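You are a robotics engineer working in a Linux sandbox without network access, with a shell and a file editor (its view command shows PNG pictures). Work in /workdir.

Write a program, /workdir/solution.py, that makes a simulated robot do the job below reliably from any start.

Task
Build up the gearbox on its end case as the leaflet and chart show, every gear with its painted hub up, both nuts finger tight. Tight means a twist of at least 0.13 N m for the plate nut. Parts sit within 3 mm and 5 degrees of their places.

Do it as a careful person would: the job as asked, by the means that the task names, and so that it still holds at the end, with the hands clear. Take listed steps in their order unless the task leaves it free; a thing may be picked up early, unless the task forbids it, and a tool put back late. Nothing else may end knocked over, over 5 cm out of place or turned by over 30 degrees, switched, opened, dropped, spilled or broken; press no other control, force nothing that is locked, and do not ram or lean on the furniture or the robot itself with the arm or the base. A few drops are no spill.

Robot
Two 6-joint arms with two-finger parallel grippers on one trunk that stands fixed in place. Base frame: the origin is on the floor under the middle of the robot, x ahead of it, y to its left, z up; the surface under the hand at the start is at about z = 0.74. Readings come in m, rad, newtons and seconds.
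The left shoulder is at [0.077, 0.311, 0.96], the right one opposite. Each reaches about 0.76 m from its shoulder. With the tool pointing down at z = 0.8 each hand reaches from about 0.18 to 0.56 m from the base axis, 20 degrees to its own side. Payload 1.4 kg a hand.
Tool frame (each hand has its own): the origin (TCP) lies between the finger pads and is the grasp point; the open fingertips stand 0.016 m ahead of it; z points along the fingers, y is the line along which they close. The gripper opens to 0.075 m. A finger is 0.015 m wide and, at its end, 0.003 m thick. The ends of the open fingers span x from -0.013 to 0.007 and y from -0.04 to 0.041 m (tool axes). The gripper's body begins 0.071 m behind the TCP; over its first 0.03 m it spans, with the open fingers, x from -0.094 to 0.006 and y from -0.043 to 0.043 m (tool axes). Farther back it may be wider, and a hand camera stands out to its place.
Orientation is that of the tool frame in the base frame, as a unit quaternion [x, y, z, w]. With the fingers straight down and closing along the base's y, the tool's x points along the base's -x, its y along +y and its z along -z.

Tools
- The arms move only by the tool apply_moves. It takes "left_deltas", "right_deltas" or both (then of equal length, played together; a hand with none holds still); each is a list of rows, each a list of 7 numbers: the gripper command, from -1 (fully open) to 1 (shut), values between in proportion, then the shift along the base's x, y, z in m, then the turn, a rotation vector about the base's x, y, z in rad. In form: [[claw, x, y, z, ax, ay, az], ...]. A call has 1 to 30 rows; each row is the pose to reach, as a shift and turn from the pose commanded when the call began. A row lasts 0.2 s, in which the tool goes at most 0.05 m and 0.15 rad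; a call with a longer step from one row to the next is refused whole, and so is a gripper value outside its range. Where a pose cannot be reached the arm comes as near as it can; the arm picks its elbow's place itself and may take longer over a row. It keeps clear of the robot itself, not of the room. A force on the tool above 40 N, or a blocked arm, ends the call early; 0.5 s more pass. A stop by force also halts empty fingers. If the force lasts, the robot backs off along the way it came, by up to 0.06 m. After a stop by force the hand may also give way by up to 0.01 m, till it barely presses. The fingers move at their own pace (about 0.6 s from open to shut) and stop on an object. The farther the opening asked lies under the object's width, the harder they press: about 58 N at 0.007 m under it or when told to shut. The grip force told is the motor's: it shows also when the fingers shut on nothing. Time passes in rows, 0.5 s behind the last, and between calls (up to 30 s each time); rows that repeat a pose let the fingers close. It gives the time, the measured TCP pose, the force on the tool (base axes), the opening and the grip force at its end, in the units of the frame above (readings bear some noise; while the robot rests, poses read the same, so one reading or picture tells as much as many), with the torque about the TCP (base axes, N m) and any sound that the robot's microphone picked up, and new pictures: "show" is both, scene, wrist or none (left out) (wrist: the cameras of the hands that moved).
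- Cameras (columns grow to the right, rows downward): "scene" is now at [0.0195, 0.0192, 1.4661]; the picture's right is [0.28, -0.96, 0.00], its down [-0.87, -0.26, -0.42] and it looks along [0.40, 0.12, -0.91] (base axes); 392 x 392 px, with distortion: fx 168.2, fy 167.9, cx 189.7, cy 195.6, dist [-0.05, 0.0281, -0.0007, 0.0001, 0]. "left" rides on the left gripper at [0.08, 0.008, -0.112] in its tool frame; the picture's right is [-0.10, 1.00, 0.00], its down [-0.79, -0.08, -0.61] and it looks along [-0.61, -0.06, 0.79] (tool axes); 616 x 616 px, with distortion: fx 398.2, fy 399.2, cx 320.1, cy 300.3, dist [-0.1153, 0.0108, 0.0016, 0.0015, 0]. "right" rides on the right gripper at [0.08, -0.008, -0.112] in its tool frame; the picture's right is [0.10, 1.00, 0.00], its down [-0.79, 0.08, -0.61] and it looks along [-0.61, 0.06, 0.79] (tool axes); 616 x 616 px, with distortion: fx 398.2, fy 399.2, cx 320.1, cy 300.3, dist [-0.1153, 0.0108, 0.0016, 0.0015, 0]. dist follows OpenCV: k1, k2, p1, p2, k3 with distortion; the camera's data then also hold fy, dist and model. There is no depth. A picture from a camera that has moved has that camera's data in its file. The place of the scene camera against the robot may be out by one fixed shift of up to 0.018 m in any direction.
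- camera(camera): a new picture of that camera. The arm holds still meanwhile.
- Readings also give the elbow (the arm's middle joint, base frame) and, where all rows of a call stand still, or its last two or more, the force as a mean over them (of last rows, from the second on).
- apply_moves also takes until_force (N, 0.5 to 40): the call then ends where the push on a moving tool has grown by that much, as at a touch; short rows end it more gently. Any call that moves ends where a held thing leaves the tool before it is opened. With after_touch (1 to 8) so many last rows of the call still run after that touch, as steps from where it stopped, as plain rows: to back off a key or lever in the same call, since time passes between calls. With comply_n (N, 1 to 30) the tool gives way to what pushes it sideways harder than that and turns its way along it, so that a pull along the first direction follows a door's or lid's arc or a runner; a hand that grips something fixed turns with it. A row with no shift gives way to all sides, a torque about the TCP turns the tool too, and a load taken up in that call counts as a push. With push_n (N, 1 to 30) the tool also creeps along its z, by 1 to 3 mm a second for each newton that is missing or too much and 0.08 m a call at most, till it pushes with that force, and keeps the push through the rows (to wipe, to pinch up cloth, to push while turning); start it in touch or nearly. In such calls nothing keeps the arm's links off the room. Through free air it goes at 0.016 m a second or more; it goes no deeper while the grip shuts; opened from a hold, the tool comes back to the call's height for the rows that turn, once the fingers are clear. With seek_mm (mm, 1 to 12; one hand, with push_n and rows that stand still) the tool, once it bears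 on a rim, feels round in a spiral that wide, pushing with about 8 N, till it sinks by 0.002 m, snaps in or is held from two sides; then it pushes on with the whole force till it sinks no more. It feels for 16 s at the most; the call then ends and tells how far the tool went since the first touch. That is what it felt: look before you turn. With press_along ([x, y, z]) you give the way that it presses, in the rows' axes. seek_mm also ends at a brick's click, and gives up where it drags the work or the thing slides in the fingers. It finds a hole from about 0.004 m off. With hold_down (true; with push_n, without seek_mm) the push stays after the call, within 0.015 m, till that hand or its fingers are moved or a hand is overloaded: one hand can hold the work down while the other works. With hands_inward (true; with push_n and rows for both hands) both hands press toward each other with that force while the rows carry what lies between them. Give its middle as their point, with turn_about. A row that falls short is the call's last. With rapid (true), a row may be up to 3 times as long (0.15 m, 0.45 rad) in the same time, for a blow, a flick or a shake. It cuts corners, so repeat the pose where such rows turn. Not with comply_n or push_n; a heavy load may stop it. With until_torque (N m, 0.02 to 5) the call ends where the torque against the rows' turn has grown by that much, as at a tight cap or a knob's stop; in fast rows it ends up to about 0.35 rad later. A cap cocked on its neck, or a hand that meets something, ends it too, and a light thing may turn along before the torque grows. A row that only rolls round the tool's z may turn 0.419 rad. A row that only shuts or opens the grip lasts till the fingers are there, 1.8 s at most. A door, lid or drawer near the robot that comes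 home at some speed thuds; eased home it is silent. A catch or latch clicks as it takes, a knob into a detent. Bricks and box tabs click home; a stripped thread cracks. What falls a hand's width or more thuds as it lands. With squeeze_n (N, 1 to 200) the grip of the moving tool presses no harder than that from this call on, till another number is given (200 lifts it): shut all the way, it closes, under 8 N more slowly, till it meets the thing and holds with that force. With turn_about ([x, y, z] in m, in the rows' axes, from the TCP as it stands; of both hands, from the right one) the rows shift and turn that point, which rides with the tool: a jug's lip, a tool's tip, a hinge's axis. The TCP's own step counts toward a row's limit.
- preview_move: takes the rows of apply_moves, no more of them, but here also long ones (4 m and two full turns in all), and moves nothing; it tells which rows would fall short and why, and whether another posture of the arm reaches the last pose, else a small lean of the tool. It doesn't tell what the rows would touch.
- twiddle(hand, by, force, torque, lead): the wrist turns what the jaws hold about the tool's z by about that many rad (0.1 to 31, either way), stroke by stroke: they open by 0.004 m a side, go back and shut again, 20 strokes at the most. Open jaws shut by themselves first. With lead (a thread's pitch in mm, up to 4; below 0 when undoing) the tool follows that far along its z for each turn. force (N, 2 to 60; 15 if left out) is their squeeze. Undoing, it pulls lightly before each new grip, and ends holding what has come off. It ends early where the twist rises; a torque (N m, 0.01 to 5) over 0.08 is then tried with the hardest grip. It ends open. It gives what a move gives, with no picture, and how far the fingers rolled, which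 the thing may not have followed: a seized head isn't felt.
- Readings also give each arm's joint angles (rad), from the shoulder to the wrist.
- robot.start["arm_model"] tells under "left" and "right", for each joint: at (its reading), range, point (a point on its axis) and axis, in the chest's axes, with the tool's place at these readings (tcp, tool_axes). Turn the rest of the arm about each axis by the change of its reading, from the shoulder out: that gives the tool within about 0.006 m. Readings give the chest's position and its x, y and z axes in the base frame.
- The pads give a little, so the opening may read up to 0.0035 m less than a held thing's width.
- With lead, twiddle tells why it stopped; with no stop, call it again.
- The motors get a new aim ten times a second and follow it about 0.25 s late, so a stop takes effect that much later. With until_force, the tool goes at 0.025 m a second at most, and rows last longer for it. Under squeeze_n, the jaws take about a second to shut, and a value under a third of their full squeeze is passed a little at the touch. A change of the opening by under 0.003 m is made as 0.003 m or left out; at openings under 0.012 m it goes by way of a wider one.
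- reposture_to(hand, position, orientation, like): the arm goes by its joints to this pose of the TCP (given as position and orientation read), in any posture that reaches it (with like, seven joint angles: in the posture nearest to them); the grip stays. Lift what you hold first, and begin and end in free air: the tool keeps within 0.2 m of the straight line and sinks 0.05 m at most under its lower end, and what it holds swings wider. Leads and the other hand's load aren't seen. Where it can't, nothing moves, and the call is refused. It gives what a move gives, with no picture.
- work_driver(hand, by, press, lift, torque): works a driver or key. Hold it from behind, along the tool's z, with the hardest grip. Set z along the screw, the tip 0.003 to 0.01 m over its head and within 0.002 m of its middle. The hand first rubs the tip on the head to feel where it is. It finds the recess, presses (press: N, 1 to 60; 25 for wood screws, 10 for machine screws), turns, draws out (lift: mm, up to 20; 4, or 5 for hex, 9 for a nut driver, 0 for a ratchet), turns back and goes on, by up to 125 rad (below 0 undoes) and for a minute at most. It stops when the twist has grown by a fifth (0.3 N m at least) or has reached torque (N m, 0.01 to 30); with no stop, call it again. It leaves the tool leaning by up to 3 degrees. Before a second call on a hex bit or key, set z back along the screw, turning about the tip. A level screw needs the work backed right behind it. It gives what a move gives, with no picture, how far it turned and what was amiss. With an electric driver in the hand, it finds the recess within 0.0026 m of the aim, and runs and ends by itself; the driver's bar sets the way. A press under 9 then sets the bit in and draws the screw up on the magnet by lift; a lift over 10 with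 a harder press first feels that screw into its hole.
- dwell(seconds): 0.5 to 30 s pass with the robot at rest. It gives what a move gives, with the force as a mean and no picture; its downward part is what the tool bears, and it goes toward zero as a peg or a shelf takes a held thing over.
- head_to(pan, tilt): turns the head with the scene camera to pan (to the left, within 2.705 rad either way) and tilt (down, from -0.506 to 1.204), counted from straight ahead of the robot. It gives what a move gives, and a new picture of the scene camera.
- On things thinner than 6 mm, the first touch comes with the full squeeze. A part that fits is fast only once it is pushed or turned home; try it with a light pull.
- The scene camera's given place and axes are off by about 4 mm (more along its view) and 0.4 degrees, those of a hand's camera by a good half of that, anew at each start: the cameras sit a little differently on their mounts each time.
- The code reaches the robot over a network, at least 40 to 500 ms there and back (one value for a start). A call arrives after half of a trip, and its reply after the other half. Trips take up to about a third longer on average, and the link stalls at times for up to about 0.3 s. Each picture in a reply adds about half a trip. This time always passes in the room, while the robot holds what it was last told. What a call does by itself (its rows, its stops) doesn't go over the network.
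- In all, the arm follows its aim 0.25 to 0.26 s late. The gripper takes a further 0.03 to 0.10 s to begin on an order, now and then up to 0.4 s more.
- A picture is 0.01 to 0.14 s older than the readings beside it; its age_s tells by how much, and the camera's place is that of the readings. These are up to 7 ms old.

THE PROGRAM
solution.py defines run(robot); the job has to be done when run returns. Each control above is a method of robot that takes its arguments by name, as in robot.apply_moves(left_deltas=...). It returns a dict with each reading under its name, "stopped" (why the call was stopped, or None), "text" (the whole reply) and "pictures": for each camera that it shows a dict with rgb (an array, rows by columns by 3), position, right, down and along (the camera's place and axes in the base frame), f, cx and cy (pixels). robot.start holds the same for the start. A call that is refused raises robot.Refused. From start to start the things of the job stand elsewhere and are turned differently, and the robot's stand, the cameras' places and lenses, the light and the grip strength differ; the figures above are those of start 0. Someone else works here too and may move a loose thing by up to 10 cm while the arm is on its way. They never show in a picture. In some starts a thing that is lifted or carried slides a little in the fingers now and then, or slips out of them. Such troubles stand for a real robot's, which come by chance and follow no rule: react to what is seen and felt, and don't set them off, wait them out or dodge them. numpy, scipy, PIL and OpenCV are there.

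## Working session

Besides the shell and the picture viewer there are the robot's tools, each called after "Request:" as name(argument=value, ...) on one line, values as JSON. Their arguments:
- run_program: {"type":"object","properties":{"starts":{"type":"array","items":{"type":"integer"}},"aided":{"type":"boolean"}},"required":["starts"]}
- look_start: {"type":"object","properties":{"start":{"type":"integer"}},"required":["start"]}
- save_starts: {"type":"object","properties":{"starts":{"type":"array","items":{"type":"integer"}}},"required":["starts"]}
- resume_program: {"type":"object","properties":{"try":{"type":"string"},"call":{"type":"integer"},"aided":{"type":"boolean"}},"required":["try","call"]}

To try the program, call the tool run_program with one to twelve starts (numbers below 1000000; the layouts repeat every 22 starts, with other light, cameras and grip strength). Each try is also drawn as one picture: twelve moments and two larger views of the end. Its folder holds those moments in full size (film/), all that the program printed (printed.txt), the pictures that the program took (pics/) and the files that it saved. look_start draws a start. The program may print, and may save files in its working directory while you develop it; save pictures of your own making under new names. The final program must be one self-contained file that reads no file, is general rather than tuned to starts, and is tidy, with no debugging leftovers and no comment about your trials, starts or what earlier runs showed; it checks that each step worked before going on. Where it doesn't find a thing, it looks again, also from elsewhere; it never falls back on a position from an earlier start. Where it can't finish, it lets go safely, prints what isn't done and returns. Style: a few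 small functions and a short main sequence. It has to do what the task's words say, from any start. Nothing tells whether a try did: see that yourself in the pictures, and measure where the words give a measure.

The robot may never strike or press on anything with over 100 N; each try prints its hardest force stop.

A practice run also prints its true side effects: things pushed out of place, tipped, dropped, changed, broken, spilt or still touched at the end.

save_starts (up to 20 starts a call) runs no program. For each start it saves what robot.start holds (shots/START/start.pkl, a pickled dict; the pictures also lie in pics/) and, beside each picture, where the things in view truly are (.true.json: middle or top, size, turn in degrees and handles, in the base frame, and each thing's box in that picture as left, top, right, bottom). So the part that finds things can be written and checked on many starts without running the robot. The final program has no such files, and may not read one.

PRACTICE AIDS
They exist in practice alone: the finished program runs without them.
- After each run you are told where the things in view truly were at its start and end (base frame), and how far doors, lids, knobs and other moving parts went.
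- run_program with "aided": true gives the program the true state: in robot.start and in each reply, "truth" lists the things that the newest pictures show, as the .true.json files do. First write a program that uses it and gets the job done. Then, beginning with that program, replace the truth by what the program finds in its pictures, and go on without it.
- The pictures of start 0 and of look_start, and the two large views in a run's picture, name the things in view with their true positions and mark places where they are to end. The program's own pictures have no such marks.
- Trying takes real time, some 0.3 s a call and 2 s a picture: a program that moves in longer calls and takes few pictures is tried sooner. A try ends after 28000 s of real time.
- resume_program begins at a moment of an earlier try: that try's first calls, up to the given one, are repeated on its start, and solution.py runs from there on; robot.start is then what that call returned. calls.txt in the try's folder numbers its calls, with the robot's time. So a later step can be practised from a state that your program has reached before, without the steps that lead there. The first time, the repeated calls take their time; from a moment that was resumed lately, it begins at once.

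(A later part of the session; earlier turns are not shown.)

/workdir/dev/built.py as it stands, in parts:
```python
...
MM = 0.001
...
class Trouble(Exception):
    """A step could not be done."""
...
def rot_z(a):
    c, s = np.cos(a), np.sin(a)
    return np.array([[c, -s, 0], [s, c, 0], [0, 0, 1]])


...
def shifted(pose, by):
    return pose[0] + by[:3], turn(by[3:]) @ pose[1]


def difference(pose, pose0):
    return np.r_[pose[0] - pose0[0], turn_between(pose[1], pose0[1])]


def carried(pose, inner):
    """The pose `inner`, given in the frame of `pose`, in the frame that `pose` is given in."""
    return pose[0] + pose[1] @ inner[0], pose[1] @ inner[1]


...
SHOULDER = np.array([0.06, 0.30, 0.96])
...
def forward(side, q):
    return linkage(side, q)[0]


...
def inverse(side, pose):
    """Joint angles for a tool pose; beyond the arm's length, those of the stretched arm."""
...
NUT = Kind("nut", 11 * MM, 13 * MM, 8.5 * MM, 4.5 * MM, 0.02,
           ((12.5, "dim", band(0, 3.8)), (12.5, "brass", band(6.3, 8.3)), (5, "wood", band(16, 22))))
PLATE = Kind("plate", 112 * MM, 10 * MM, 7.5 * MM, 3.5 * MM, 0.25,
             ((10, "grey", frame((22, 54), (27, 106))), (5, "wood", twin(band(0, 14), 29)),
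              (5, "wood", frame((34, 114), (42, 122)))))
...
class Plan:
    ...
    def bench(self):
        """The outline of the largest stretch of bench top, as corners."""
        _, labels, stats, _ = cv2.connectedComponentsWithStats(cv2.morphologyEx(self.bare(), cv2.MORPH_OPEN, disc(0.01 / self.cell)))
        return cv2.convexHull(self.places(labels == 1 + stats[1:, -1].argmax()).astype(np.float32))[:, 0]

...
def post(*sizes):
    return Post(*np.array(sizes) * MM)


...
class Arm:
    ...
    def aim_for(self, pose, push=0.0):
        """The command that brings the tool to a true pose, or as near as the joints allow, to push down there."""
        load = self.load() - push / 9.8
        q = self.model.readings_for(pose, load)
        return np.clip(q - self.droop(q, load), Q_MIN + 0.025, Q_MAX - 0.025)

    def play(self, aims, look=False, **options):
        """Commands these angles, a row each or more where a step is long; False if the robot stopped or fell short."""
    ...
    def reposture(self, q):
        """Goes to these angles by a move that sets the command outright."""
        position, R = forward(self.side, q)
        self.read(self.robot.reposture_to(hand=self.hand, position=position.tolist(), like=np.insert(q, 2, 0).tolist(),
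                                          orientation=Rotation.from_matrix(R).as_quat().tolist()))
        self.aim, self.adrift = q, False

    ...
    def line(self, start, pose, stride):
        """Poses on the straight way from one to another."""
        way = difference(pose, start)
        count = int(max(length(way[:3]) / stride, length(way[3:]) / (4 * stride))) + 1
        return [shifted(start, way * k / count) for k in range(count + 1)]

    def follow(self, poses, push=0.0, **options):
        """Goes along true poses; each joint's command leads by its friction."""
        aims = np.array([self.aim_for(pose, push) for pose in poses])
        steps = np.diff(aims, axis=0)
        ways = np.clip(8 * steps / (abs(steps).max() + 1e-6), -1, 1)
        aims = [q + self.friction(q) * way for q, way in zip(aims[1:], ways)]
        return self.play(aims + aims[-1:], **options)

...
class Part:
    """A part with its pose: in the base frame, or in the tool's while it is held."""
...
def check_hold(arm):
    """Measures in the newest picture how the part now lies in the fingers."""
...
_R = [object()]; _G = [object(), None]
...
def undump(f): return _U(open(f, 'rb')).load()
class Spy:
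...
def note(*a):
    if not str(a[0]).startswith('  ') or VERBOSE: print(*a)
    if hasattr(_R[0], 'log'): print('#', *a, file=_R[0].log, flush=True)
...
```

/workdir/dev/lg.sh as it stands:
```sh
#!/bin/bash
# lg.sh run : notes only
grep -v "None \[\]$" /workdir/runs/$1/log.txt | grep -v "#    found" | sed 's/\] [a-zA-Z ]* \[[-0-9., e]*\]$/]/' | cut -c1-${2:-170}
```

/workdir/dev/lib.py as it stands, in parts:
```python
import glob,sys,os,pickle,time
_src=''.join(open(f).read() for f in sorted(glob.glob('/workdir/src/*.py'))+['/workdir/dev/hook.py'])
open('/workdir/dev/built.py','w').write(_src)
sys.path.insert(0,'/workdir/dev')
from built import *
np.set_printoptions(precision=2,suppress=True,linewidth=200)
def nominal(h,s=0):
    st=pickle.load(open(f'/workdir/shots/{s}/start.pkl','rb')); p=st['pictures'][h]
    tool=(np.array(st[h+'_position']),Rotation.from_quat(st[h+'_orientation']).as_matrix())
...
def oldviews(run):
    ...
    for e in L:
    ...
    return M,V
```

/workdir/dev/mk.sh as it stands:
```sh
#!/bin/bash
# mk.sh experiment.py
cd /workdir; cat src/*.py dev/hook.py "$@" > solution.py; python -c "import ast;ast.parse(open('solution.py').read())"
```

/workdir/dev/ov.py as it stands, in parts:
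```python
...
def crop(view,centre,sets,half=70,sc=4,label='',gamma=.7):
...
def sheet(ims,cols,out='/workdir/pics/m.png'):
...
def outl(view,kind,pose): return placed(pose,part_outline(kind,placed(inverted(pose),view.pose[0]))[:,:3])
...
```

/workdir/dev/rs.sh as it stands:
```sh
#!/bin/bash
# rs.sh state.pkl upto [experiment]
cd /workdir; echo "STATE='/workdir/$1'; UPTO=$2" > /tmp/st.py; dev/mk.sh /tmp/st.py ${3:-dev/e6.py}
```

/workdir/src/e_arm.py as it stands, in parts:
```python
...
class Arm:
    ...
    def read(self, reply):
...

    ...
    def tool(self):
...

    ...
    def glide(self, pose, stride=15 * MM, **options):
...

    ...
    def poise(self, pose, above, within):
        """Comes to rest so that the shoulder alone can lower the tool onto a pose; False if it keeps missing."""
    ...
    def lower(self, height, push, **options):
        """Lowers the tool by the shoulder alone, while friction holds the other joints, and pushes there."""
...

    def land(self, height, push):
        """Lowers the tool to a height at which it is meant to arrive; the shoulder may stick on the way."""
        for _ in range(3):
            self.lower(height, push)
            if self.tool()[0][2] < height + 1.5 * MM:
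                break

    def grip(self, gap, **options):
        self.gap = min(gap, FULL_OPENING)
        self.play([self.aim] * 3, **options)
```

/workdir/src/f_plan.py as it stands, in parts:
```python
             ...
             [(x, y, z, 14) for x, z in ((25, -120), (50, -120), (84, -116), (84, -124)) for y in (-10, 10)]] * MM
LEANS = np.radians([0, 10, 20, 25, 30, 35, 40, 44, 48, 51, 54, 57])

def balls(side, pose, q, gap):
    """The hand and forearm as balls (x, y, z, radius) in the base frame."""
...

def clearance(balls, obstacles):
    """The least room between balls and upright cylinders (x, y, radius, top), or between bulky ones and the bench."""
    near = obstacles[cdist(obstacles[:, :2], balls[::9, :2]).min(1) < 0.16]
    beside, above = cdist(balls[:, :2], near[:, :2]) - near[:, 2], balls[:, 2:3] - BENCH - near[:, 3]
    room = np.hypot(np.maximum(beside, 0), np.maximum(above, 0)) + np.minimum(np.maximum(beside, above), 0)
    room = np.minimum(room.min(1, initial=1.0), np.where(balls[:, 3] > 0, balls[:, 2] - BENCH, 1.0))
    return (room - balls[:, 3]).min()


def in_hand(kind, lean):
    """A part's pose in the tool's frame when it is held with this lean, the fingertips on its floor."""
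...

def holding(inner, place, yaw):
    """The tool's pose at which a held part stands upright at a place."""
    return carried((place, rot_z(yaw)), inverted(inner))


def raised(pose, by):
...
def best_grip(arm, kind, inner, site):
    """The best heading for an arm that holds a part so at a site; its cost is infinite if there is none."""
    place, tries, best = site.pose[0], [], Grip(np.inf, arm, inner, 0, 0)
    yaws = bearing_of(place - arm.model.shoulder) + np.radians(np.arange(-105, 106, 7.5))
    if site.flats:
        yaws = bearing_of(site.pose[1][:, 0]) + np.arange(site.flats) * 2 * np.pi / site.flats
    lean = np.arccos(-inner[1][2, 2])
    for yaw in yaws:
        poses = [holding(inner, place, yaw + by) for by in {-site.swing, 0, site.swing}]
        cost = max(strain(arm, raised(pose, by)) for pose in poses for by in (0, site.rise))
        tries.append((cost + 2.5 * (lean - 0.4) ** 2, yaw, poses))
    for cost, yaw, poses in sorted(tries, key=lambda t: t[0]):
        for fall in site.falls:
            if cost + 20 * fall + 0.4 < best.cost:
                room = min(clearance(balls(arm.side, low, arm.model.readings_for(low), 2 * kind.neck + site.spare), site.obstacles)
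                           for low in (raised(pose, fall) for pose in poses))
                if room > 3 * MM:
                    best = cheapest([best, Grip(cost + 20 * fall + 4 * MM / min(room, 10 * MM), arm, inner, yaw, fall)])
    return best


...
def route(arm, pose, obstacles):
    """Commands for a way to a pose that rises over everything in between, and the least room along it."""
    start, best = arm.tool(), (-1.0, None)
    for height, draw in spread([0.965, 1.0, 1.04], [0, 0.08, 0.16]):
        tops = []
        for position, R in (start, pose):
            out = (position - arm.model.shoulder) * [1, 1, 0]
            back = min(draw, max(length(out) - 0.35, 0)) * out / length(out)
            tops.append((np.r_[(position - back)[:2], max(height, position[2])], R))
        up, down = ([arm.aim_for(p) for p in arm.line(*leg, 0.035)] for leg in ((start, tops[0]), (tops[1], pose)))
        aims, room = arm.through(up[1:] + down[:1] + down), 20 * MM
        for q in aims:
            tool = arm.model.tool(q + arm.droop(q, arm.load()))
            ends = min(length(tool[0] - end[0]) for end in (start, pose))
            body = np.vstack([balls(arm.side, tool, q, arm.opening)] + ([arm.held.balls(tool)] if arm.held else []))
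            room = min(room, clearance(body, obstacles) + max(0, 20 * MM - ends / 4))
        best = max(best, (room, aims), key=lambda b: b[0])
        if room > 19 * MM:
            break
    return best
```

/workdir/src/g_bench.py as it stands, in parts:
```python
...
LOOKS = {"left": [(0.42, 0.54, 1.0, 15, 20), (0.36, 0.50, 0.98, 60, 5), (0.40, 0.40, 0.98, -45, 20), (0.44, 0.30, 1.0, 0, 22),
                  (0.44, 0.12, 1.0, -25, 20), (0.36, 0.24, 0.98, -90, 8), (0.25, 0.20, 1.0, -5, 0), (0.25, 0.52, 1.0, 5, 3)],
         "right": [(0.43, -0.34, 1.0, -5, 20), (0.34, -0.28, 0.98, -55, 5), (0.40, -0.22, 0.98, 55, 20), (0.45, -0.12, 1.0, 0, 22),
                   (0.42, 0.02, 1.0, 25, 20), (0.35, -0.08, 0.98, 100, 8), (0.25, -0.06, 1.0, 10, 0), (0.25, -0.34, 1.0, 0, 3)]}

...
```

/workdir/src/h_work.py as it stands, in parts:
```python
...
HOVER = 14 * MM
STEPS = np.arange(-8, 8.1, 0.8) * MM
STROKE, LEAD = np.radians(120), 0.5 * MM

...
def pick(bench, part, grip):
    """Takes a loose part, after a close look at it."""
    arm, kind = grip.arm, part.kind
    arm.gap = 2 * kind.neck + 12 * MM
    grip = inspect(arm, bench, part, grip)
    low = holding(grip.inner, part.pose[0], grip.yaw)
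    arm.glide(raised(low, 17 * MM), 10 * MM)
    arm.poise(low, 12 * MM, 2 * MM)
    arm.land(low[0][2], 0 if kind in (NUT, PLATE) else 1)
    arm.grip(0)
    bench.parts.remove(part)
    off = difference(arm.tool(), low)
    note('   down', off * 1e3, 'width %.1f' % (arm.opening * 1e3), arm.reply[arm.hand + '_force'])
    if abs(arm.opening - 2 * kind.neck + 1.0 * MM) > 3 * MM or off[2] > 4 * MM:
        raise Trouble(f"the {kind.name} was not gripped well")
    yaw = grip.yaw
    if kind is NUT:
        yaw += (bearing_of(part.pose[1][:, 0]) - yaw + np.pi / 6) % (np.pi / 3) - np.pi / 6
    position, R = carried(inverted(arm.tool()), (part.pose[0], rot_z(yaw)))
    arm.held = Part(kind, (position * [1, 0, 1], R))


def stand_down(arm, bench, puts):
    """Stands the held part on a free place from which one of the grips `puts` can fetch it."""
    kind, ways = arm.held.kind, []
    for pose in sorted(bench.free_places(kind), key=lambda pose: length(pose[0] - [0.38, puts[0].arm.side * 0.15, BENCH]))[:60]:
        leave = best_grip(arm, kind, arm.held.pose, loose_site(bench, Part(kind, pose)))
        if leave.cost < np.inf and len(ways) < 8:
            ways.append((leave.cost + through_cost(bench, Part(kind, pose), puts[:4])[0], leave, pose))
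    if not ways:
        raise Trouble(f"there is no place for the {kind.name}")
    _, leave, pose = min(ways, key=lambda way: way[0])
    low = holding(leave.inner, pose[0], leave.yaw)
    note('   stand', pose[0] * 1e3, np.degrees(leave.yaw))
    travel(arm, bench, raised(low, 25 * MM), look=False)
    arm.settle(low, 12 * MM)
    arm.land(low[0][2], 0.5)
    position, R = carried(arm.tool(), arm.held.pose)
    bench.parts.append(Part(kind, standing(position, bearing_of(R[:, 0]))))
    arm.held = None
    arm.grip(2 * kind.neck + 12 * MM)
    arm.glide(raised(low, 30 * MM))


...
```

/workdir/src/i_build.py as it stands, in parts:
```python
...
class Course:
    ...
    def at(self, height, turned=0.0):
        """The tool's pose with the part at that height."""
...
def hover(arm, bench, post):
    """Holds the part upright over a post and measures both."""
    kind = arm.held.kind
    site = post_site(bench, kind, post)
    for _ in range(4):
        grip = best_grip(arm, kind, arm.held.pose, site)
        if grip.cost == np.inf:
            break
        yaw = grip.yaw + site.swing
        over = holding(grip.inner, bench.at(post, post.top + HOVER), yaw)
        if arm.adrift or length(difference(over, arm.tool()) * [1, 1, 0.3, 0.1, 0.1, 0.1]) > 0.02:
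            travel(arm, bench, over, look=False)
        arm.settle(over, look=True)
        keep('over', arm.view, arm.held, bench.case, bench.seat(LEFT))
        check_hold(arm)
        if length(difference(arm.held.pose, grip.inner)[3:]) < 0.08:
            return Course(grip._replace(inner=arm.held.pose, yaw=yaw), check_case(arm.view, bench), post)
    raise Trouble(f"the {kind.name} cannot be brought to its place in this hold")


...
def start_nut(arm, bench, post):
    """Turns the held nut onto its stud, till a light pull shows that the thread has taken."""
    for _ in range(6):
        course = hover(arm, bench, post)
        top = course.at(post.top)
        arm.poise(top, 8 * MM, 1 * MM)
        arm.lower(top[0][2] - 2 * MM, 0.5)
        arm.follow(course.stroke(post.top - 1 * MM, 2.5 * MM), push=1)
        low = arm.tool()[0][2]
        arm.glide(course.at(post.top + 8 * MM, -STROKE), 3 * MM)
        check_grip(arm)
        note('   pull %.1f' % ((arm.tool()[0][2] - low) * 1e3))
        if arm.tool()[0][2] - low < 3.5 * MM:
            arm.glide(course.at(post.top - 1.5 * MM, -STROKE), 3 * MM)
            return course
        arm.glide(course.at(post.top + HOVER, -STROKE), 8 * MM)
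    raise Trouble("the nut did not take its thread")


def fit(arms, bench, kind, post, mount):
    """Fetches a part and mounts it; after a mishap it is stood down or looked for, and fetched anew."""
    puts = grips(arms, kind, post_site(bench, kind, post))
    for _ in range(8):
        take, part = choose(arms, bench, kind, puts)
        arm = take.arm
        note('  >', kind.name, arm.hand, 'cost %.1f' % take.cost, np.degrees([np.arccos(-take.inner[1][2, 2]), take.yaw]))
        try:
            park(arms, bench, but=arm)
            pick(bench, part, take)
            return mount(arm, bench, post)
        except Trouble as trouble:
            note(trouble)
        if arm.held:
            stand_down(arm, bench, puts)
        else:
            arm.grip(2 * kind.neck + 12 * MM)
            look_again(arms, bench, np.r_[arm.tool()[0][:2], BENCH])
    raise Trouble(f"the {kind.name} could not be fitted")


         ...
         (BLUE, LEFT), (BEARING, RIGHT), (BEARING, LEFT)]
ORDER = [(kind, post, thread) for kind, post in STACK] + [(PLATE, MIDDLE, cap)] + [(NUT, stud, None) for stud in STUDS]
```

```bash
cd /workdir; dev/lg.sh 029_start14 200 | head -14; grep -h "leant" runs/*/log.txt | cut -c1-200 | sort | uniq | head -20; python dev/ov.py 1 100 3 runs/029_start14/k001_see.pkl
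```

```text
#   > nut left cost 0.6 [ 35.  -63.5]
#    loc 72 [-0.5 -0.5  0.3 -0.9 -1.3 -2.4]
#    see 0.81 [ 0.7  0.2  0.1 -0.  -0.  39.8]
#    poise [ 1.1 -0.5  9.8] [ 3.4  4.3 -4.2  4.6  1.7  4.8]
#    down [-1.8 -0.7 -4.6  4.5  6.9  1.7] width 21.5 [-0.2, 2.5, 1.3]
# the nut was not gripped well
#    loc 242 [ 0.8 -0.3 -0.3  0.6  0.4  2. ]
#    loc 338 [ 0.3 -0.2 -0.3 -0.5  0.6  5.6]
#   > nut left cost 0.6 [ 35.  -63.6]
17 888.5 apply_moves {'left_deltas': 30, 'show': 'none'} None ['left hand out of reach, approached as far as the arm can: row 30 (row 30: the arm would meet the other arm; short by 0.008 m and 0.035 r
18 None camera {'camera': 'left'} None ['taken']
# the left arm was stopped on its way
#   > nut left cost 0.6 [ 35.  -63.6]
# Traceback (most recent call last):
17 888.5 apply_moves {'left_deltas': 30, 'show': 'none'} None ['left hand out of reach, approached as far as the arm can: row 30 (row 30: the arm would meet the other arm; short by 0.008 m and 0.035 r
```

```bash
cd /workdir; python - <<'E'
p='src/e_arm.py'; s=open(p).read()
a=s.index("    def land("); b=s.index("    def grip(")
s=s[:a]+s[b:]; open(p,'w').write(s)
p='src/h_work.py'; s=open(p).read()
s=s.replace("    arm.land(low[0][2], 0.5)","    arm.lower(low[0][2], 1)")
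a=s.index("    arm.glide(raised(low, 17 * MM), 10 * MM)"); b=s.index("    arm.grip(0)\n")
s=s[:a]+'''    for _ in range(4):
        arm.glide(raised(low, 17 * MM), 10 * MM)
        arm.poise(low, 12 * MM, 2 * MM)
        arm.lower(low[0][2], 0.4 if kind in (NUT, PLATE) else 1)
        note('   landed', difference(arm.tool(), low) * 1e3)
        if abs(arm.tool()[0][2] - low[0][2] - 0.3 * MM) < 2.5 * MM:
            break
'''+s[b:]
s=s.replace("    arm.grip(0)\n    bench.parts","    arm.grip(0, squeeze_n=200)\n    bench.parts")
open(p,'w').write(s)
p='src/f_plan.py'; s=open(p).read()
s=s.replace('''def clearance(balls, obstacles):
    """The least room between balls and upright cylinders (x, y, radius, top), or between bulky ones and the bench."""
''','''def clearance(side, balls, obstacles):
    """The least room between an arm's balls and upright cylinders (x, y, radius, top), the other arm at rest, or the bench."""
    other = np.linspace(SHOULDER[:2] * [1, -side], RESTS[-side][:2], 5)
    obstacles = np.r_[obstacles, [(x, y, 0.11, 0.6) for x, y in other]]
''')
s=s.replace("clearance(balls(arm.side","clearance(arm.side, balls(arm.side").replace("clearance(body","clearance(arm.side, body")
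s=s.replace("LEANS = np","# Where each hand rests: x, y, z of the tool, heading and lean in degrees.\nRESTS = {1: (0.25, 0.52, 1.0, 5, 3), -1: (0.25, -0.34, 1.0, 0, 3)}\nLEANS = np")
open(p,'w').write(s)
p='src/g_bench.py'; s=open(p).read()
s=s.replace("(0.25, 0.52, 1.0, 5, 3)]","RESTS[1]]").replace("(0.25, -0.34, 1.0, 0, 3)]","RESTS[-1]]")
open(p,'w').write(s)
E
dev/rs.sh runs/023_start14/k031_state.pkl 19 dev/e14.py
```

```text
(no output)
```

Request:
resume_program(try="023_start14", call=341, aided=true)

```text
start 14: the program ran to its end; ended at 1168 s after 108 calls; force stops 0; side effects: gb nut1 is still touched; picture: runs/030_start14/film.png
truly, at the start (base frame, m): eighteen tooth gear middle [0.714, 0.285, 0.75], turned 37.0 degrees; forty tooth gear middle [0.642, 0.503, 0.75], turned -93.0 degrees; twenty-three tooth gear middle [0.513, 0.491, 0.75], turned -81.0 degrees; spacer sleeve middle [0.357, 0.096, 0.745], turned 117.0 degrees; synchro hub middle [0.641, -0.197, 0.745], turned -115.0 degrees; twenty-three tooth gear middle [0.382, 0.28, 0.75], turned 19.0 degrees; thirty-five tooth gear middle [0.392, 0.398, 0.75], turned -64.0 degrees; spacer sleeve middle [0.434, -0.136, 0.745], turned 130.0 degrees; spacer sleeve middle [0.617, -0.018, 0.745], turned -125.0 degrees; twenty-seven tooth gear middle [0.441, 0.498, 0.75], turned 88.0 degrees; thirty-one tooth gear middle [0.493, 0.397, 0.75], turned 95.0 degrees; spacer sleeve middle [0.345, -0.107, 0.745], turned 76.0 degrees; synchro hub middle [0.353, 0.002, 0.745], turned 42.0 degrees; thirty-one tooth gear middle [0.664, 0.141, 0.75], turned 150.0 degrees; twenty-seven tooth gear middle [0.55, 0.308, 0.75], turned 138.0 degrees; sealed bearing middle [0.528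, -0.44, 0.746], turned 159.0 degrees
truly, at the end (base frame, m): eighteen tooth gear middle [0.5, 0.139, 0.78], turned 10.0 degrees; forty tooth gear middle [0.5, 0.081, 0.78], turned -105.0 degrees; twenty-three tooth gear middle [0.465, 0.16, 0.78], turned -123.0 degrees; synchro hub middle [0.5, 0.081, 0.855], turned -86.0 degrees; twenty-three tooth gear middle [0.5, 0.139, 0.81], turned 17.0 degrees; thirty-five tooth gear middle [0.5, 0.081, 0.81], turned -85.0 degrees; twenty-seven tooth gear middle [0.5, 0.139, 0.84], turned 32.0 degrees; thirty-one tooth gear middle [0.5, 0.081, 0.84], turned 78.0 degrees; spacer sleeve middle [0.5, 0.139, 0.795], turned 123.0 degrees; synchro hub middle [0.5, 0.081, 0.795], turned 15.0 degrees; thirty-one tooth gear middle [0.5, 0.139, 0.87], turned 171.0 degrees; twenty-seven tooth gear middle [0.5, 0.081, 0.87], turned 112.0 degrees; sealed bearing middle [0.5, 0.081, 0.886], turned -127.0 degrees; sealed bearing middle [0.5, 0.139, 0.886], turned 174.0 degrees; bearing plate middle [0.5, 0.109, 0.888], turned 90.0 degrees; plate nut middle [0.324, -0.263, 0.747], turned -28.0 degrees
the nut cannot be brought to its place in this hold
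turn 15 True [ 0.9 -3.6  0.6 -1.  -7.3  1. ] w 16.3 [-3.6, 1.0, 0.3] [0.04, 0.09, 0.04] [([0.5, 0.202, 0.9], 70.0, 0)]
turn 16 True [ 0.9 -3.7  1.9  2.  -4.7 11.3] w 16.3 [-3.8, 0.9, 0.6] [0.06, 0.07, 0.05] [([0.5, 0.202, 0.9], -49.0, 0)]
turn 17 True [ 1.4 -3.3  2.2  1.3 -1.2 22.1] w 16.4 [-4.4, -0.3, 1.1] [0.0, 0.0, 0.21] [([0.5, 0.202, 0.899], -167.0, 0)]
  ! 107 stopped in row 4 (left hand): the torque grew by the amount asked; the commanded pose is now the measured one ['stopped in row 4 (left hand): the torque grew by the amount asked; the commanded pose is now the measured one']
turn 18 False [  -0.4   -1.5    1.1   -4.1   -7.8 1998.2] w 16.6 [-3.9, 1.3, -2.3] [0.05, 0.02, 0.0] [([0.5, 0.202, 0.899], -171.0, 0)]
end [ -0.2   1.4   0.8  -0.1  -5.  -46.1] w 16.4 [-3.6, 0.6, -1.3] [0.0, 0.01, -0.01] [([0.5, 0.202, 0.899], -171.0, 0)]
built 19 t 1167.8
```

```bash
cd /workdir; dev/lg.sh 030_start14 150 | grep -v "^#    loc" | head -70 | cut -c1-140; ls runs/030_start14/*nut.pkl; tail -3 runs/030_start14/calls.txt
```

```text
#   > nut right cost 0.4 [25.  -2.3]
#    see 0.87 [   0.2    0.4   -0.1    0.    -0.  -570.5]
#    poise [-0.1  0.7 13.3] [-0.3  1.5  0.4  4.4 -4.5 -1.8]
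#    landed [-0.1  1.2 -0.9  6.   2.3 -2.3]
#    down [-0.6  1.9 -1.   9.8  4.1 -0.6] width 18.3 [-3.4, -0.5, 1.4]
# the nut cannot be brought to its place in this hold
#    stand [375. 100. 740.] 81.77956794514998
#   > nut left cost 0.5 [ 20.  -32.2]
#    see 0.87 [ 0.  -3.2  0.3 -0.  -0.  -8.2]
#    poise [ 2.4 -0.2 11.1] [ 3.4  3.4 -1.8  2.6  0.5  4.5]
#    poise [ 1.1 -1.8 11. ] [ 2.3  1.3  1.1  0.7 -0.4  3.7]
#    poise [ 0.  -0.5 12.4] [ 1.1  1.5  1.8 -0.5 -2.4  3.2]
#    landed [-1.6 -0.6 -0.8  4.7  6.7 -2.1]
#    down [-1.7 -0.8 -0.8  3.9  7.2 -2.4] width 15.9 [-2.5, 1.7, 0.9]
#    held 0.64 [  5.3  -0.3  -1.9  -2.5  22.4 -64.6]
#    case 0.63 [ 0.1 -0.4 -1.4  0.   0.   1.1]
#    poise [-1.6  1.7  7.3] [ 3.   2.4 -1.7  0.8 -1.4  5.7]
#    poise [0.5 0.3 8. ] [ 3.6  2.5 -1.7  1.3 -0.7  4.9]
#    pull 3.5
#    shut [ 1.6  1.6  0.4 -4.2 -3.1  5.6] w 16.6 [-4.0, 2.2, -0.5] [-0.01, -0.01, 0.03] [([0.5, 0.202, 0.908], -168.0, 0)]
#   turn 0 True [ 1.1 -2.8  0.6 -2.   1.2 -3.1] w 16.6 [-5.5, 0.4, 0.5] [0.05, 0.03, 0.04] [([0.5, 0.202, 0.908], 70.0, 0)]
#    shut [ 2.   2.2  1.9 -3.8 -1.3  7. ] w 16.5 [-3.5, 1.6, -0.4] [-0.01, -0.01, 0.0] [([0.5, 0.202, 0.908], 71.0, 0)]
#   turn 1 True [ 1.1 -4.3  1.7 -4.3 -3.4  7.1] w 16.5 [-3.9, -0.4, -0.4] [-0.01, 0.01, 0.05] [([0.5, 0.202, 0.907], -49.0, 0)]
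#    shut [ 2.4  3.1  1.4 -5.3 -1.9  6.4] w 16.3 [-4.3, 2.4, -0.2] [-0.02, 0.03, 0.0] [([0.5, 0.202, 0.907], -50.0, 0)]
#   turn 2 True [ 1.6 -4.5  1.6 -2.5 -9.9  8. ] w 16.3 [-3.7, 0.6, 0.0] [0.03, 0.05, 0.07] [([0.5, 0.202, 0.907], -169.0, 0)]
#    shut [ 1.7  1.6  0.9 -4.2 -3.   5.6] w 16.3 [-4.3, 0.9, -0.3] [0.0, -0.01, -0.04] [([0.5, 0.202, 0.907], -169.0, 0)]
#   turn 3 True [  1.   -3.7   0.7   1.3 -10.2   9.4] w 16.3 [-4.0, 0.4, 0.1] [0.05, 0.06, 0.07] [([0.5, 0.202, 0.906], 71.0, 0)]
#    shut [ 1.9  2.   1.1 -5.  -0.9  3.5] w 16.3 [-3.6, 1.1, 0.7] [-0.04, -0.06, -0.06] [([0.5, 0.202, 0.906], 71.0, 0)]
#   turn 4 True [ 1.3 -3.5  1.   0.7 -2.5  9.7] w 16.3 [-4.6, -0.5, -0.6] [0.07, 0.05, 0.05] [([0.5, 0.202, 0.906], -49.0, 0)]
#    shut [ 2.5  2.2  1.8 -4.2 -5.4  4.9] w 16.3 [-2.9, 2.4, -0.4] [-0.04, -0.04, 0.01] [([0.5, 0.202, 0.906], -50.0, 0)]
#   turn 5 True [ 1.1 -3.4  1.3  0.5 -3.5  9.7] w 16.3 [-4.0, -0.7, -0.5] [0.08, 0.06, 0.04] [([0.5, 0.202, 0.905], -169.0, 0)]
#    shut [ 1.6  1.6  1.7 -5.3 -5.6  8. ] w 16.4 [-1.5, 1.7, 0.8] [0.0, 0.03, 0.01] [([0.5, 0.202, 0.905], -169.0, 0)]
#   turn 6 True [ 1.2 -2.9  1.7  7.3 -4.2 10.1] w 16.4 [-5.1, 0.4, 0.7] [0.01, 0.05, 0.07] [([0.5, 0.202, 0.905], 71.0, 0)]
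#    shut [ 1.7  2.6  0.4 -1.9 -1.6  7.5] w 16.3 [-2.5, 1.5, -0.2] [-0.02, 0.01, -0.03] [([0.5, 0.202, 0.905], 70.0, 0)]
#   turn 7 True [ 1.  -3.7  0.5  2.5 -3.8  8.5] w 16.3 [-4.6, -0.1, 0.5] [0.05, 0.04, 0.04] [([0.5, 0.202, 0.904], -49.0, 0)]
#    shut [ 2.1  1.6  2.4 -3.4 -2.7  2.6] w 16.3 [-4.3, 2.8, -0.1] [-0.06, -0.03, -0.05] [([0.5, 0.202, 0.904], -50.0, 0)]
#   turn 8 True [ 1.2 -3.4  1.9  0.2 -5.4  9.7] w 16.3 [-5.4, 0.8, -0.2] [0.07, 0.05, 0.02] [([0.5, 0.202, 0.904], -169.0, 0)]
#    shut [ 2.2  2.2  0.7 -3.4  0.4  7. ] w 16.3 [-3.7, 0.6, 0.0] [-0.01, -0.03, -0.03] [([0.5, 0.202, 0.904], -169.0, 0)]
#   turn 9 True [ 1.2 -3.7  0.8  3.1 -1.5  6.6] w 16.3 [-6.0, 0.0, 1.0] [0.0, -0.11, 0.01] [([0.5, 0.202, 0.903], 71.0, 0)]
#    shut [ 2.   1.9  0.1 -6.1 -2.6  6.6] w 16.3 [-3.0, 0.5, -0.4] [-0.03, 0.01, 0.01] [([0.5, 0.202, 0.903], 70.0, 0)]
#   turn 10 True [ 1.3 -3.8  0.3  2.  -4.7 11.3] w 16.3 [-5.3, -0.7, 0.6] [0.04, 0.05, 0.05] [([0.5, 0.202, 0.903], -49.0, 0)]
#    shut [ 2.3  2.2  1.3 -4.  -2.   7. ] w 16.3 [-3.7, 0.7, 0.3] [-0.01, 0.0, 0.04] [([0.5, 0.202, 0.903], -50.0, 0)]
#   turn 11 True [ 1.5 -3.2  1.4  6.  -2.   7. ] w 16.3 [-5.4, -0.1, 0.1] [0.05, 0.03, 0.08] [([0.5, 0.202, 0.902], -169.0, 0)]
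#    shut [ 1.5  1.6  2.6 -4.3 -1.2  8.1] w 16.3 [-2.9, 1.8, 0.7] [-0.05, 0.02, -0.02] [([0.5, 0.202, 0.902], -169.0, 0)]
#   turn 12 True [ 1.2 -3.7  2.6  2.3 -6.4  6.7] w 16.3 [-5.2, -0.2, 0.0] [0.05, 0.08, 0.09] [([0.5, 0.202, 0.902], 71.0, 0)]
#    shut [ 2.5  2.1  1.3 -4.2 -3.   7. ] w 16.3 [-3.3, 2.2, 0.4] [-0.03, -0.01, 0.0] [([0.5, 0.202, 0.902], 71.0, 0)]
#   turn 13 True [ 1.5 -3.8  1.5 -1.3 -3.8  7.5] w 16.3 [-4.7, -0.3, -0.6] [0.08, 0.08, 0.06] [([0.5, 0.202, 0.901], -49.0, 0)]
#    shut [ 1.2  2.1  1.2 -1.2  1.4  6.1] w 16.4 [-3.6, 0.4, 0.0] [0.03, 0.0, -0.03] [([0.5, 0.202, 0.901], -50.0, 0)]
#   turn 14 True [ 1.4 -3.8  1.8  1.5 -7.6 11.3] w 16.4 [-3.9, 0.3, 0.4] [0.02, 0.06, 0.07] [([0.5, 0.202, 0.901], -169.0, 0)]
#    shut [ 1.7  1.3  0.5 -5.7 -0.7  5.2] w 16.3 [-4.0, 1.3, -0.4] [-0.1, -0.06, -0.04] [([0.5, 0.202, 0.901], -169.0, 0)]
# turn 15 True [ 0.9 -3.6  0.6 -1.  -7.3  1. ] w 16.3 [-3.6, 1.0, 0.3] [0.04, 0.09, 0.04] [([0.5, 0.202, 0.9], 70.0, 0)]
#    shut [ 1.8  2.3  2.  -2.9 -0.4  4. ] w 16.3 [-2.5, 1.8, 0.6] [-0.03, 0.03, -0.04] [([0.5, 0.202, 0.9], 70.0, 0)]
# turn 16 True [ 0.9 -3.7  1.9  2.  -4.7 11.3] w 16.3 [-3.8, 0.9, 0.6] [0.06, 0.07, 0.05] [([0.5, 0.202, 0.9], -49.0, 0)]
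#    shut [ 1.2  2.2  2.  -0.7  1.6  4. ] w 16.3 [-5.0, 1.5, 0.0] [-0.02, -0.04, -0.06] [([0.5, 0.202, 0.9], -50.0, 0)]
# turn 17 True [ 1.4 -3.3  2.2  1.3 -1.2 22.1] w 16.4 [-4.4, -0.3, 1.1] [0.0, 0.0, 0.21] [([0.5, 0.202, 0.899], -167.0, 0)]
#    shut [ 1.2  0.7  1.4 -2.9 -4.1  5.7] w 16.4 [-4.6, 1.5, 0.5] [0.0, -0.02, 0.01] [([0.5, 0.202, 0.899], -167.0, 0)]
107 1166.9 apply_moves {'left_deltas': 18, 'show': 'wrist', 'until_torque': 0.15} stopped in row 4 (left hand): the torque grew by the amoun
# turn 18 False [  -0.4   -1.5    1.1   -4.1   -7.8 1998.2] w 16.6 [-3.9, 1.3, -2.3] [0.05, 0.02, 0.0] [([0.5, 0.202, 0.899], -171.0, 0)]
# end [ -0.2   1.4   0.8  -0.1  -5.  -46.1] w 16.4 [-3.6, 0.6, -1.3] [0.0, 0.01, -0.01] [([0.5, 0.202, 0.899], -171.0, 0)]
runs/030_start14/k108_nut.pkl
447 1165.6 s apply_moves
448 1166.9 s apply_moves
449 1167.8 s apply_moves
```

```bash
cd /workdir; cat > dev/t29.py <<'E'
import sys; sys.path.insert(0,'/workdir/dev')
from lib import *
import built; built.VERBOSE=True
from ov import crop,sheet,outl
from types import SimpleNamespace as N
ims=[]
for f in sys.argv[1:]:
    v,held,case,_=undump(f); P0=carried(v.tool(),held.pose)
    arm=N(view=v,held=held,opening=0.1); check_hold(arm); P=carried(v.tool(),held.pose)
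    ims.append(crop(v,P[0],[(outl(v,held.kind,P),(255,0,255)),(outl(v,held.kind,P0),(0,255,0))],half=60,sc=5))
sheet(ims,2)
E
python dev/t29.py $(ls runs/030_start14/k*_over.pkl)
cat > dev/e15.py <<'E'
def run(robot):
    robot=_R[0]=Spy(robot)
    arm,course=undump('/workdir/runs/030_start14/k108_nut.pkl'); h=arm.hand
    p0=arm.tool(); out=[]
    def rec(): out.append('%.0f/%.0f:%.2f w%.1f'%(np.degrees(difference(arm.tool(),p0)[5])*10,np.degrees(turned)*10,arm.reply[h+'_ft_torque'][2],arm.opening*1e3))
    arm.grip(0,squeeze_n=200); turned=0; rec(); q0=forward(arm.side,arm.aim)
    def go(a):
        global turned
        pose=(q0[0],rot_z(a)@q0[1]); arm.play([inverse(arm.side,pose)]*4)
    for turned in list(-np.arange(1,10)*0.015)+list(np.arange(-0.12,0.13,0.015)):
        go(turned); rec()
    print(' | '.join(out))
E
dev/mk.sh dev/e15.py
```

```text
   held 0.64 [  5.28  -0.33  -1.88  -2.49  22.35 -64.63]
   held 0.76 [ -0.52  -0.     0.2   -9.71   1.65 -16.48]
```

View /workdir/pics/m.png

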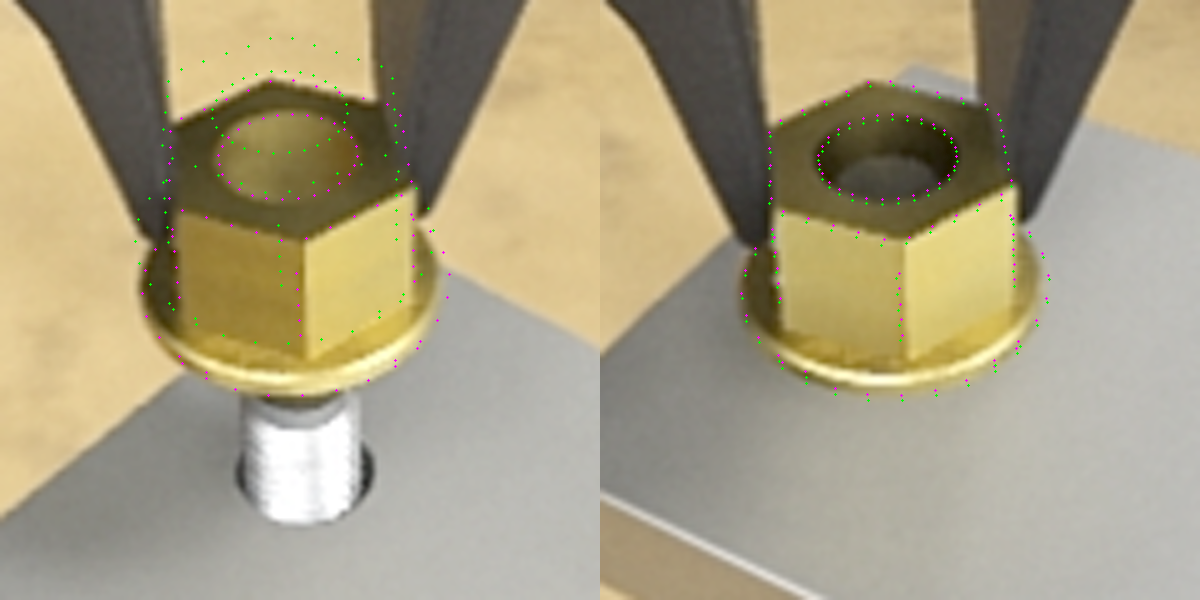

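Request:
resume_program(try="030_start14", call=449)

```text
start 14: the program ran to its end; ended at 1206 s after 27 calls; force stops 0; side effects: gb nut1 is still touched; picture: runs/031_start14/film.png
truly, at the start (base frame, m): eighteen tooth gear middle [0.714, 0.285, 0.75], turned 37.0 degrees; forty tooth gear middle [0.642, 0.503, 0.75], turned -93.0 degrees; twenty-three tooth gear middle [0.513, 0.491, 0.75], turned -81.0 degrees; spacer sleeve middle [0.357, 0.096, 0.745], turned 117.0 degrees; synchro hub middle [0.641, -0.197, 0.745], turned -115.0 degrees; twenty-three tooth gear middle [0.382, 0.28, 0.75], turned 19.0 degrees; thirty-five tooth gear middle [0.392, 0.398, 0.75], turned -64.0 degrees; spacer sleeve middle [0.434, -0.136, 0.745], turned 130.0 degrees; spacer sleeve middle [0.617, -0.018, 0.745], turned -125.0 degrees; twenty-seven tooth gear middle [0.441, 0.498, 0.75], turned 88.0 degrees; thirty-one tooth gear middle [0.493, 0.397, 0.75], turned 95.0 degrees; spacer sleeve middle [0.345, -0.107, 0.745], turned 76.0 degrees; synchro hub middle [0.353, 0.002, 0.745], turned 42.0 degrees; thirty-one tooth gear middle [0.664, 0.141, 0.75], turned 150.0 degrees; twenty-seven tooth gear middle [0.55, 0.308, 0.75], turned 138.0 degrees; sealed bearing middle [0.528, -0.44, 0.746], turned 159.0 degrees
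truly, at the end (base frame, m): eighteen tooth gear middle [0.5, 0.139, 0.78], turned 10.0 degrees; forty tooth gear middle [0.5, 0.081, 0.78], turned -105.0 degrees; twenty-three tooth gear middle [0.465, 0.16, 0.78], turned -123.0 degrees; synchro hub middle [0.5, 0.081, 0.855], turned -86.0 degrees; twenty-three tooth gear middle [0.5, 0.139, 0.81], turned 17.0 degrees; thirty-five tooth gear middle [0.5, 0.081, 0.81], turned -85.0 degrees; twenty-seven tooth gear middle [0.5, 0.139, 0.84], turned 32.0 degrees; thirty-one tooth gear middle [0.5, 0.081, 0.84], turned 78.0 degrees; spacer sleeve middle [0.5, 0.139, 0.795], turned 123.0 degrees; synchro hub middle [0.5, 0.081, 0.795], turned 15.0 degrees; thirty-one tooth gear middle [0.5, 0.139, 0.87], turned 171.0 degrees; twenty-seven tooth gear middle [0.5, 0.081, 0.87], turned 112.0 degrees; sealed bearing middle [0.5, 0.081, 0.886], turned -127.0 degrees; sealed bearing middle [0.5, 0.139, 0.886], turned 174.0 degrees; bearing plate middle [0.5, 0.109, 0.888], turned 90.0 degrees; plate nut middle [0.324, -0.263, 0.747], turned -28.0 degrees
3/0:-0.02 w15.9 | 0/-9:0.02 w15.9 | -0/-17:0.11 w15.9 | -2/-26:0.25 w15.9 | -3/-34:0.27 w15.9 | -12/-43:0.33 w15.9 | -18/-52:0.33 w15.9 | -29/-60:0.35 w15.9 | -35/-69:0.37 w15.9 | -42/-77:0.45 w15.9 | -44/-69:0.27 w15.9 | -44/-60:0.12 w15.9 | -43/-52:0.03 w15.9 | -43/-43:0.02 w15.9 | -38/-34:-0.05 w15.9 | -33/-26:-0.10 w15.9 | -27/-17:-0.19 w15.9 | -20/-9:-0.33 w15.9 | -18/0:-0.31 w15.9 | -9/9:-0.31 w15.9 | 5/17:-0.29 w15.9 | 10/26:-0.28 w15.9 | 22/34:-0.24 w15.9 | 32/43:-0.20 w15.9 | 42/52:-0.18 w15.9 | 54/60:-0.16 w15.9 | 61/69:-0.15 w15.9
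```

```bash
cd /workdir; python - <<'E'
p='src/i_build.py'; s=open(p).read()
s=s.replace("course.at(post.top + 8 * MM, -STROKE), 3 * MM)","course.at(post.top + 13 * MM, -STROKE), 3 * MM)").replace("- low < 3.5 * MM","- low < 6.5 * MM")
s=s.replace("        arm.glide(course.at(post.top + HOVER, -STROKE), 8 * MM)\n","")
s=s.replace('''def fit(arms''','''def twisted(arm, poses, torque):
    """Turns along these poses; True if the twist against the turn grew by that much."""
    arm.follow(poses, until_torque=torque)
    return "torque" in (arm.reply["stopped"] or "")


def screw(arm, bench, post):
    """Runs the held nut down its stud, stroke by stroke with a soft grip, and tightens it with a hard one."""
    course = start_nut(arm, bench, post)
    course.grip, arm.held = course.grip._replace(inner=in_hand(NUT, lean_of(course.grip.inner))), None
    bench.built.append(Part(NUT, (bench.at(post, post.foot), bench.case[1])))
    for height in post.top - 1.5 * MM - LEAD * np.arange(25):
        stroke = course.stroke(max(height, post.foot))
        arm.grip(2 * NUT.neck + 16 * MM)
        if arm.adrift:
            arm.reposture(arm.aim_for(arm.tool()))
        arm.follow(arm.line(arm.tool(), stroke[0], 33 * MM) if arm.reply is None else stroke[::-1])
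        arm.grip(0, squeeze_n=25)
        if twisted(arm, stroke, 0.12) and height < post.foot + 1.5 * MM:
            arm.grip(0, squeeze_n=200)
            if twisted(arm, [shifted(arm.tool(), np.eye(6)[5] * -by) for by in np.arange(0, 0.45, 0.016)], TIGHT):
                break
    else:
        raise Trouble("the nut did not come tight")
    arm.grip(2 * NUT.neck + 16 * MM)
    arm.glide(raised(arm.tool(), 30 * MM), 8 * MM)


def fit(arms''').replace("arm.line(arm.tool(), stroke[0], 33 * MM) if arm.reply is None else stroke[::-1]","stroke[::-1]")
s=s.replace("[(NUT, stud, None) for","[(NUT, stud, screw) for")
open(p,'w').write(s)
p='src/h_work.py'; s=open(p).read()
s=s.replace("STROKE, LEAD = np.radians(120), 0.5 * MM","STROKE, LEAD, TIGHT = np.radians(120), 0.5 * MM, 0.3"); open(p,'w').write(s)
p='src/f_plan.py'; s=open(p).read()
s=s.replace('''def holding(''','''def lean_of(inner):
    return np.arctan2(-inner[1][0, 2], -inner[1][2, 2])


def holding(''').replace("    lean = np.arccos(-inner[1][2, 2])\n","    lean = lean_of(inner)\n"); open(p,'w').write(s)
E
cat dev/t24.py dev/t25.py dev/lay.py | head -80; python - <<'E'
import sys; sys.path.insert(0,'/workdir/dev')
from lib import *
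print([np.degrees(lean_of(in_hand(NUT,np.radians(a)))) for a in (-20,0,30)])
E
```

```text
import sys; sys.path.insert(0,'/workdir/dev')
from lib import *
def state(r):
    arms,bench=undump(glob.glob(r+'/k018_state.pkl')[0]); bench.built=[]
    if int(r.split('/')[-1][:3])<=19:
        for p in bench.parts:
            if p.kind is PLATE: p.pose=p.pose[0],p.pose[1]@rot_z(np.pi/2)
    return arms,bench
if __name__=='__main__':
  for r in sorted(glob.glob('runs/019_start*'))+['runs/014_start0','runs/014_start8']:
    arms,bench=state(r)
    out=[]
    for p in bench.parts:
        d=[length((p.pose[0]-a.model.shoulder)[:2]) for a in arms]
        if p.kind in(PLATE,) or min(d)>0.64: out.append('%s %s yaw %.0f r %.0f/%.0f n=%d'%(p.kind.name,(p.pose[0][:2]*1e3).round(),np.degrees(bearing_of(p.pose[1][:,0])),d[0]*1e3,d[1]*1e3,len(grips(arms,p.kind,loose_site(bench,p)))))
    print(r[-7:],' | '.join(out))
# survey check on all stored maps
import sys; sys.path.insert(0,'/workdir/dev')
from lib import *
from lay import layout
import built
np.set_printoptions(precision=1,suppress=True,linewidth=250)
os.makedirs('/workdir/dev/st',exist_ok=True)
for r in sys.argv[1:]:
    s=int(r.split('start')[1]); V=undump(r+'/map.pkl')
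    for v in V: v.white=v.find_white()
    log=[]; built.note=lambda *a: log.append(a)
    b=Bench(V)
    arms=undump(r+'/k018_state.pkl')[0]
    for a in arms: a.model=next(v.model for v in V if v.model.side==a.side); a.view=None; a.trim=np.zeros(6)
    T=layout(s); P=np.array([p.pose[0][:2] for p in b.parts]); Q=np.array([t[1][:2] for t in T])
    d=cdist(Q,P); j=d.argmin(1); M=cv2.estimateAffinePartial2D(P[j]*1e3,Q*1e3,method=cv2.LMEDS)[0]
    e=length(P[j]*1e3@M[:,:2].T+M[:,2]-Q*1e3)
    print(s,'err',np.sort(e)[[8,-2,-1]],'scale %.4f'%length(M[0,:2]),' '.join('%s%s'%(a[1][:2],a[2][1:]) for a in log))
    b.grains=None; dump((arms,b),f'/workdir/dev/st/{s}.pkl')
import json,glob,numpy as np,pickle
def layout(s):
    T=[]
    for f in glob.glob(f'/workdir/shots/{s}/pics/*.true.json'):
        for t in json.load(open(f))['things']:
            p=t['centre']
            if not any(u[0]==t['name'] and np.allclose(u[1],p) for u in T): T.append((t['name'],np.array(p),t))
    return T
if __name__=='__main__':
  for s in range(20):
    T=layout(s)
    r=sorted([(min(np.hypot(p[0]-.06,p[1]-.3),np.hypot(p[0]-.06,p[1]+.3)).round(3),n[:9]) for n,p,t in T])
    gap=min(np.linalg.norm(a[1][:2]-b[1][:2])-a[2]['size'][0]/2-b[2]['size'][0]/2 for i,a in enumerate(T) for b in T[:i] if 'plate' not in a[0]+b[0])
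    print(s,len(T),'gap',round(gap*1e3),'min',float(r[0][0]),[(float(a),b) for a,b in r[-4:]])
[np.float64(-19.999999999999996), np.float64(7.016709298534876e-15), np.float64(29.999999999999996)]
```

```bash
cd /workdir; (python dev/t25.py runs/014_start0 runs/014_start8 runs/019_start* > /tmp/a.txt 2>&1 & python dev/t25.py runs/020_start* > /tmp/b.txt 2>&1; wait); cut -c1-220 /tmp/a.txt /tmp/b.txt
```

```text
0 err [0.5 1.  3.1] scale 0.9981 pl.92 wh.73 ye.47 ye.32 gr.83 gr.82 bl.93 bl.81 or.76 re.87 be.85 be.79 br.91 br.83 sl.83 sl.80 sl.79 sl.78 nu.78 nu.56
8 err [0.9 1.7 2.1] scale 1.0003 pl.96 wh.84 ye.61 ye.61 gr.87 gr.74 bl.80 bl.72 or.83 re.81 be.92 be.70 br.88 br.77 sl.87 sl.82 sl.81 sl.75 nu.95 nu.45
1 err [0.9 1.5 1.9] scale 0.9989 pl.95 wh.73 ye.50 ye.39 gr.85 gr.64 bl.84 bl.79 or.81 re.74 be.86 be.83 br.97 br.92 sl.89 sl.88 sl.84 sl.79 nu.76 nu.47
10 err [0.8 1.3 2.6] scale 0.9984 pl.93 wh.75 ye.69 ye.44 gr.84 gr.83 bl.91 bl.86 or.95 re.86 be.92 be.83 br.91 br.91 sl.93 sl.93 sl.91 sl.86 nu.70 nu.64
2 err [0.8 1.3 2.5] scale 0.9987 pl.94 wh.72 ye.56 ye.43 gr.92 gr.73 bl.83 bl.72 or.75 re.84 be.87 be.84 br.88 br.83 sl.86 sl.84 sl.81 sl.81 nu.61 nu.58
3 err [0.7 2.3 2.5] scale 1.0000 pl.92 wh.66 ye.50 ye.34 gr.89 gr.73 bl.84 bl.72 or.62 re.80 be.79 be.58 br.88 br.84 sl.90 sl.87 sl.81 sl.77 nu.83 nu.60
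4 err [0.6 1.2 1.9] scale 0.9971 pl.91 wh.71 ye.52 ye.51 gr.81 gr.81 bl.91 bl.79 or.87 re.84 be.92 be.86 br.97 br.91 sl.86 sl.86 sl.85 sl.83 nu.54 nu.52
5 err [0.8 1.9 2.2] scale 0.9996 pl.94 wh.68 ye.61 ye.43 gr.87 gr.75 bl.82 bl.77 or.91 re.81 be.85 be.80 br.91 br.90 sl.87 sl.85 sl.81 sl.79 nu.71 nu.66
6 err [0.3 1.2 2.1] scale 0.9979 pl.90 wh.90 ye.67 ye.53 gr.89 gr.83 bl.86 bl.77 or.96 re.90 be.88 be.85 br.95 br.87 sl.90 sl.88 sl.87 sl.83 nu.77 nu.63
7 err [0.6 1.2 1.7] scale 0.9986 pl.93 wh.70 ye.53 ye.37 gr.83 gr.74 bl.84 bl.75 or.73 re.75 be.78 be.76 br.88 br.68 sl.89 sl.84 sl.84 sl.82 nu.63 nu.56
9 err [0.8 2.1 3.4] scale 0.9975 pl.88 wh.67 ye.49 ye.49 gr.85 gr.68 bl.77 bl.72 or.84 re.79 be.79 be.75 br.77 br.70 sl.89 sl.83 sl.79 sl.70 nu.60 nu.56
11 err [0.5 1.1 1.4] scale 0.9974 pl.95 wh.68 ye.53 ye.44 gr.86 gr.78 bl.81 bl.70 or.64 re.83 be.89 be.67 br.88 br.82 sl.89 sl.88 sl.88 sl.87 nu.67 nu.58
12 err [0.8 2.9 3.3] scale 0.9981 pl.73 wh.72 ye.41 ye.29 gr.82 gr.79 bl.86 bl.79 or.82 re.83 be.86 be.85 br.94 br.78 sl.83 sl.83 sl.79 sl.77 nu.75 nu.43
13 err [0.7 1.5 2. ] scale 0.9975 pl.93 wh.78 ye.67 ye.49 gr.82 gr.77 bl.88 bl.74 or.94 re.78 be.94 be.83 br.95 br.85 sl.90 sl.90 sl.87 sl.86 nu.72 nu.50
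14 err [0.6 1.2 1.5] scale 0.9985 pl.97 wh.72 ye.70 ye.58 gr.87 gr.75 bl.88 bl.75 or.89 re.84 be.88 be.84 br.94 br.85 sl.90 sl.89 sl.86 sl.86 nu.48 nu.46
15 err [0.4 1.5 2.5] scale 0.9980 pl.93 wh.72 ye.51 ye.46 gr.81 gr.79 bl.91 bl.76 or.93 re.87 be.92 be.58 br.79 br.73 sl.88 sl.86 sl.84 sl.84 nu.62 nu.56
16 err [0.7 1.7 2.1] scale 0.9990 pl.93 wh.77 ye.77 ye.60 gr.81 gr.81 bl.88 bl.83 or.94 re.84 be.87 be.81 br.92 br.78 sl.89 sl.86 sl.84 sl.79 nu.68 nu.51
17 err [1.  1.5 1.9] scale 1.0008 pl.93 wh.77 ye.58 ye.46 gr.82 gr.81 bl.78 bl.77 or.93 re.84 be.68 be.67 br.96 br.92 sl.92 sl.89 sl.88 sl.88 nu.81 nu.70
18 err [0.7 1.6 2. ] scale 0.9979 pl.84 wh.76 ye.48 ye.38 gr.82 gr.80 bl.89 bl.70 or.70 re.82 be.67 be.50 br.84 br.66 sl.87 sl.87 sl.85 sl.84 nu.64 nu.60
19 err [0.6 1.1 1.9] scale 0.9999 pl.88 wh.86 ye.53 ye.38 gr.86 gr.83 bl.92 bl.82 or.94 re.84 be.88 be.82 br.88 br.86 sl.93 sl.92 sl.90 sl.86 nu.64 nu.49
```

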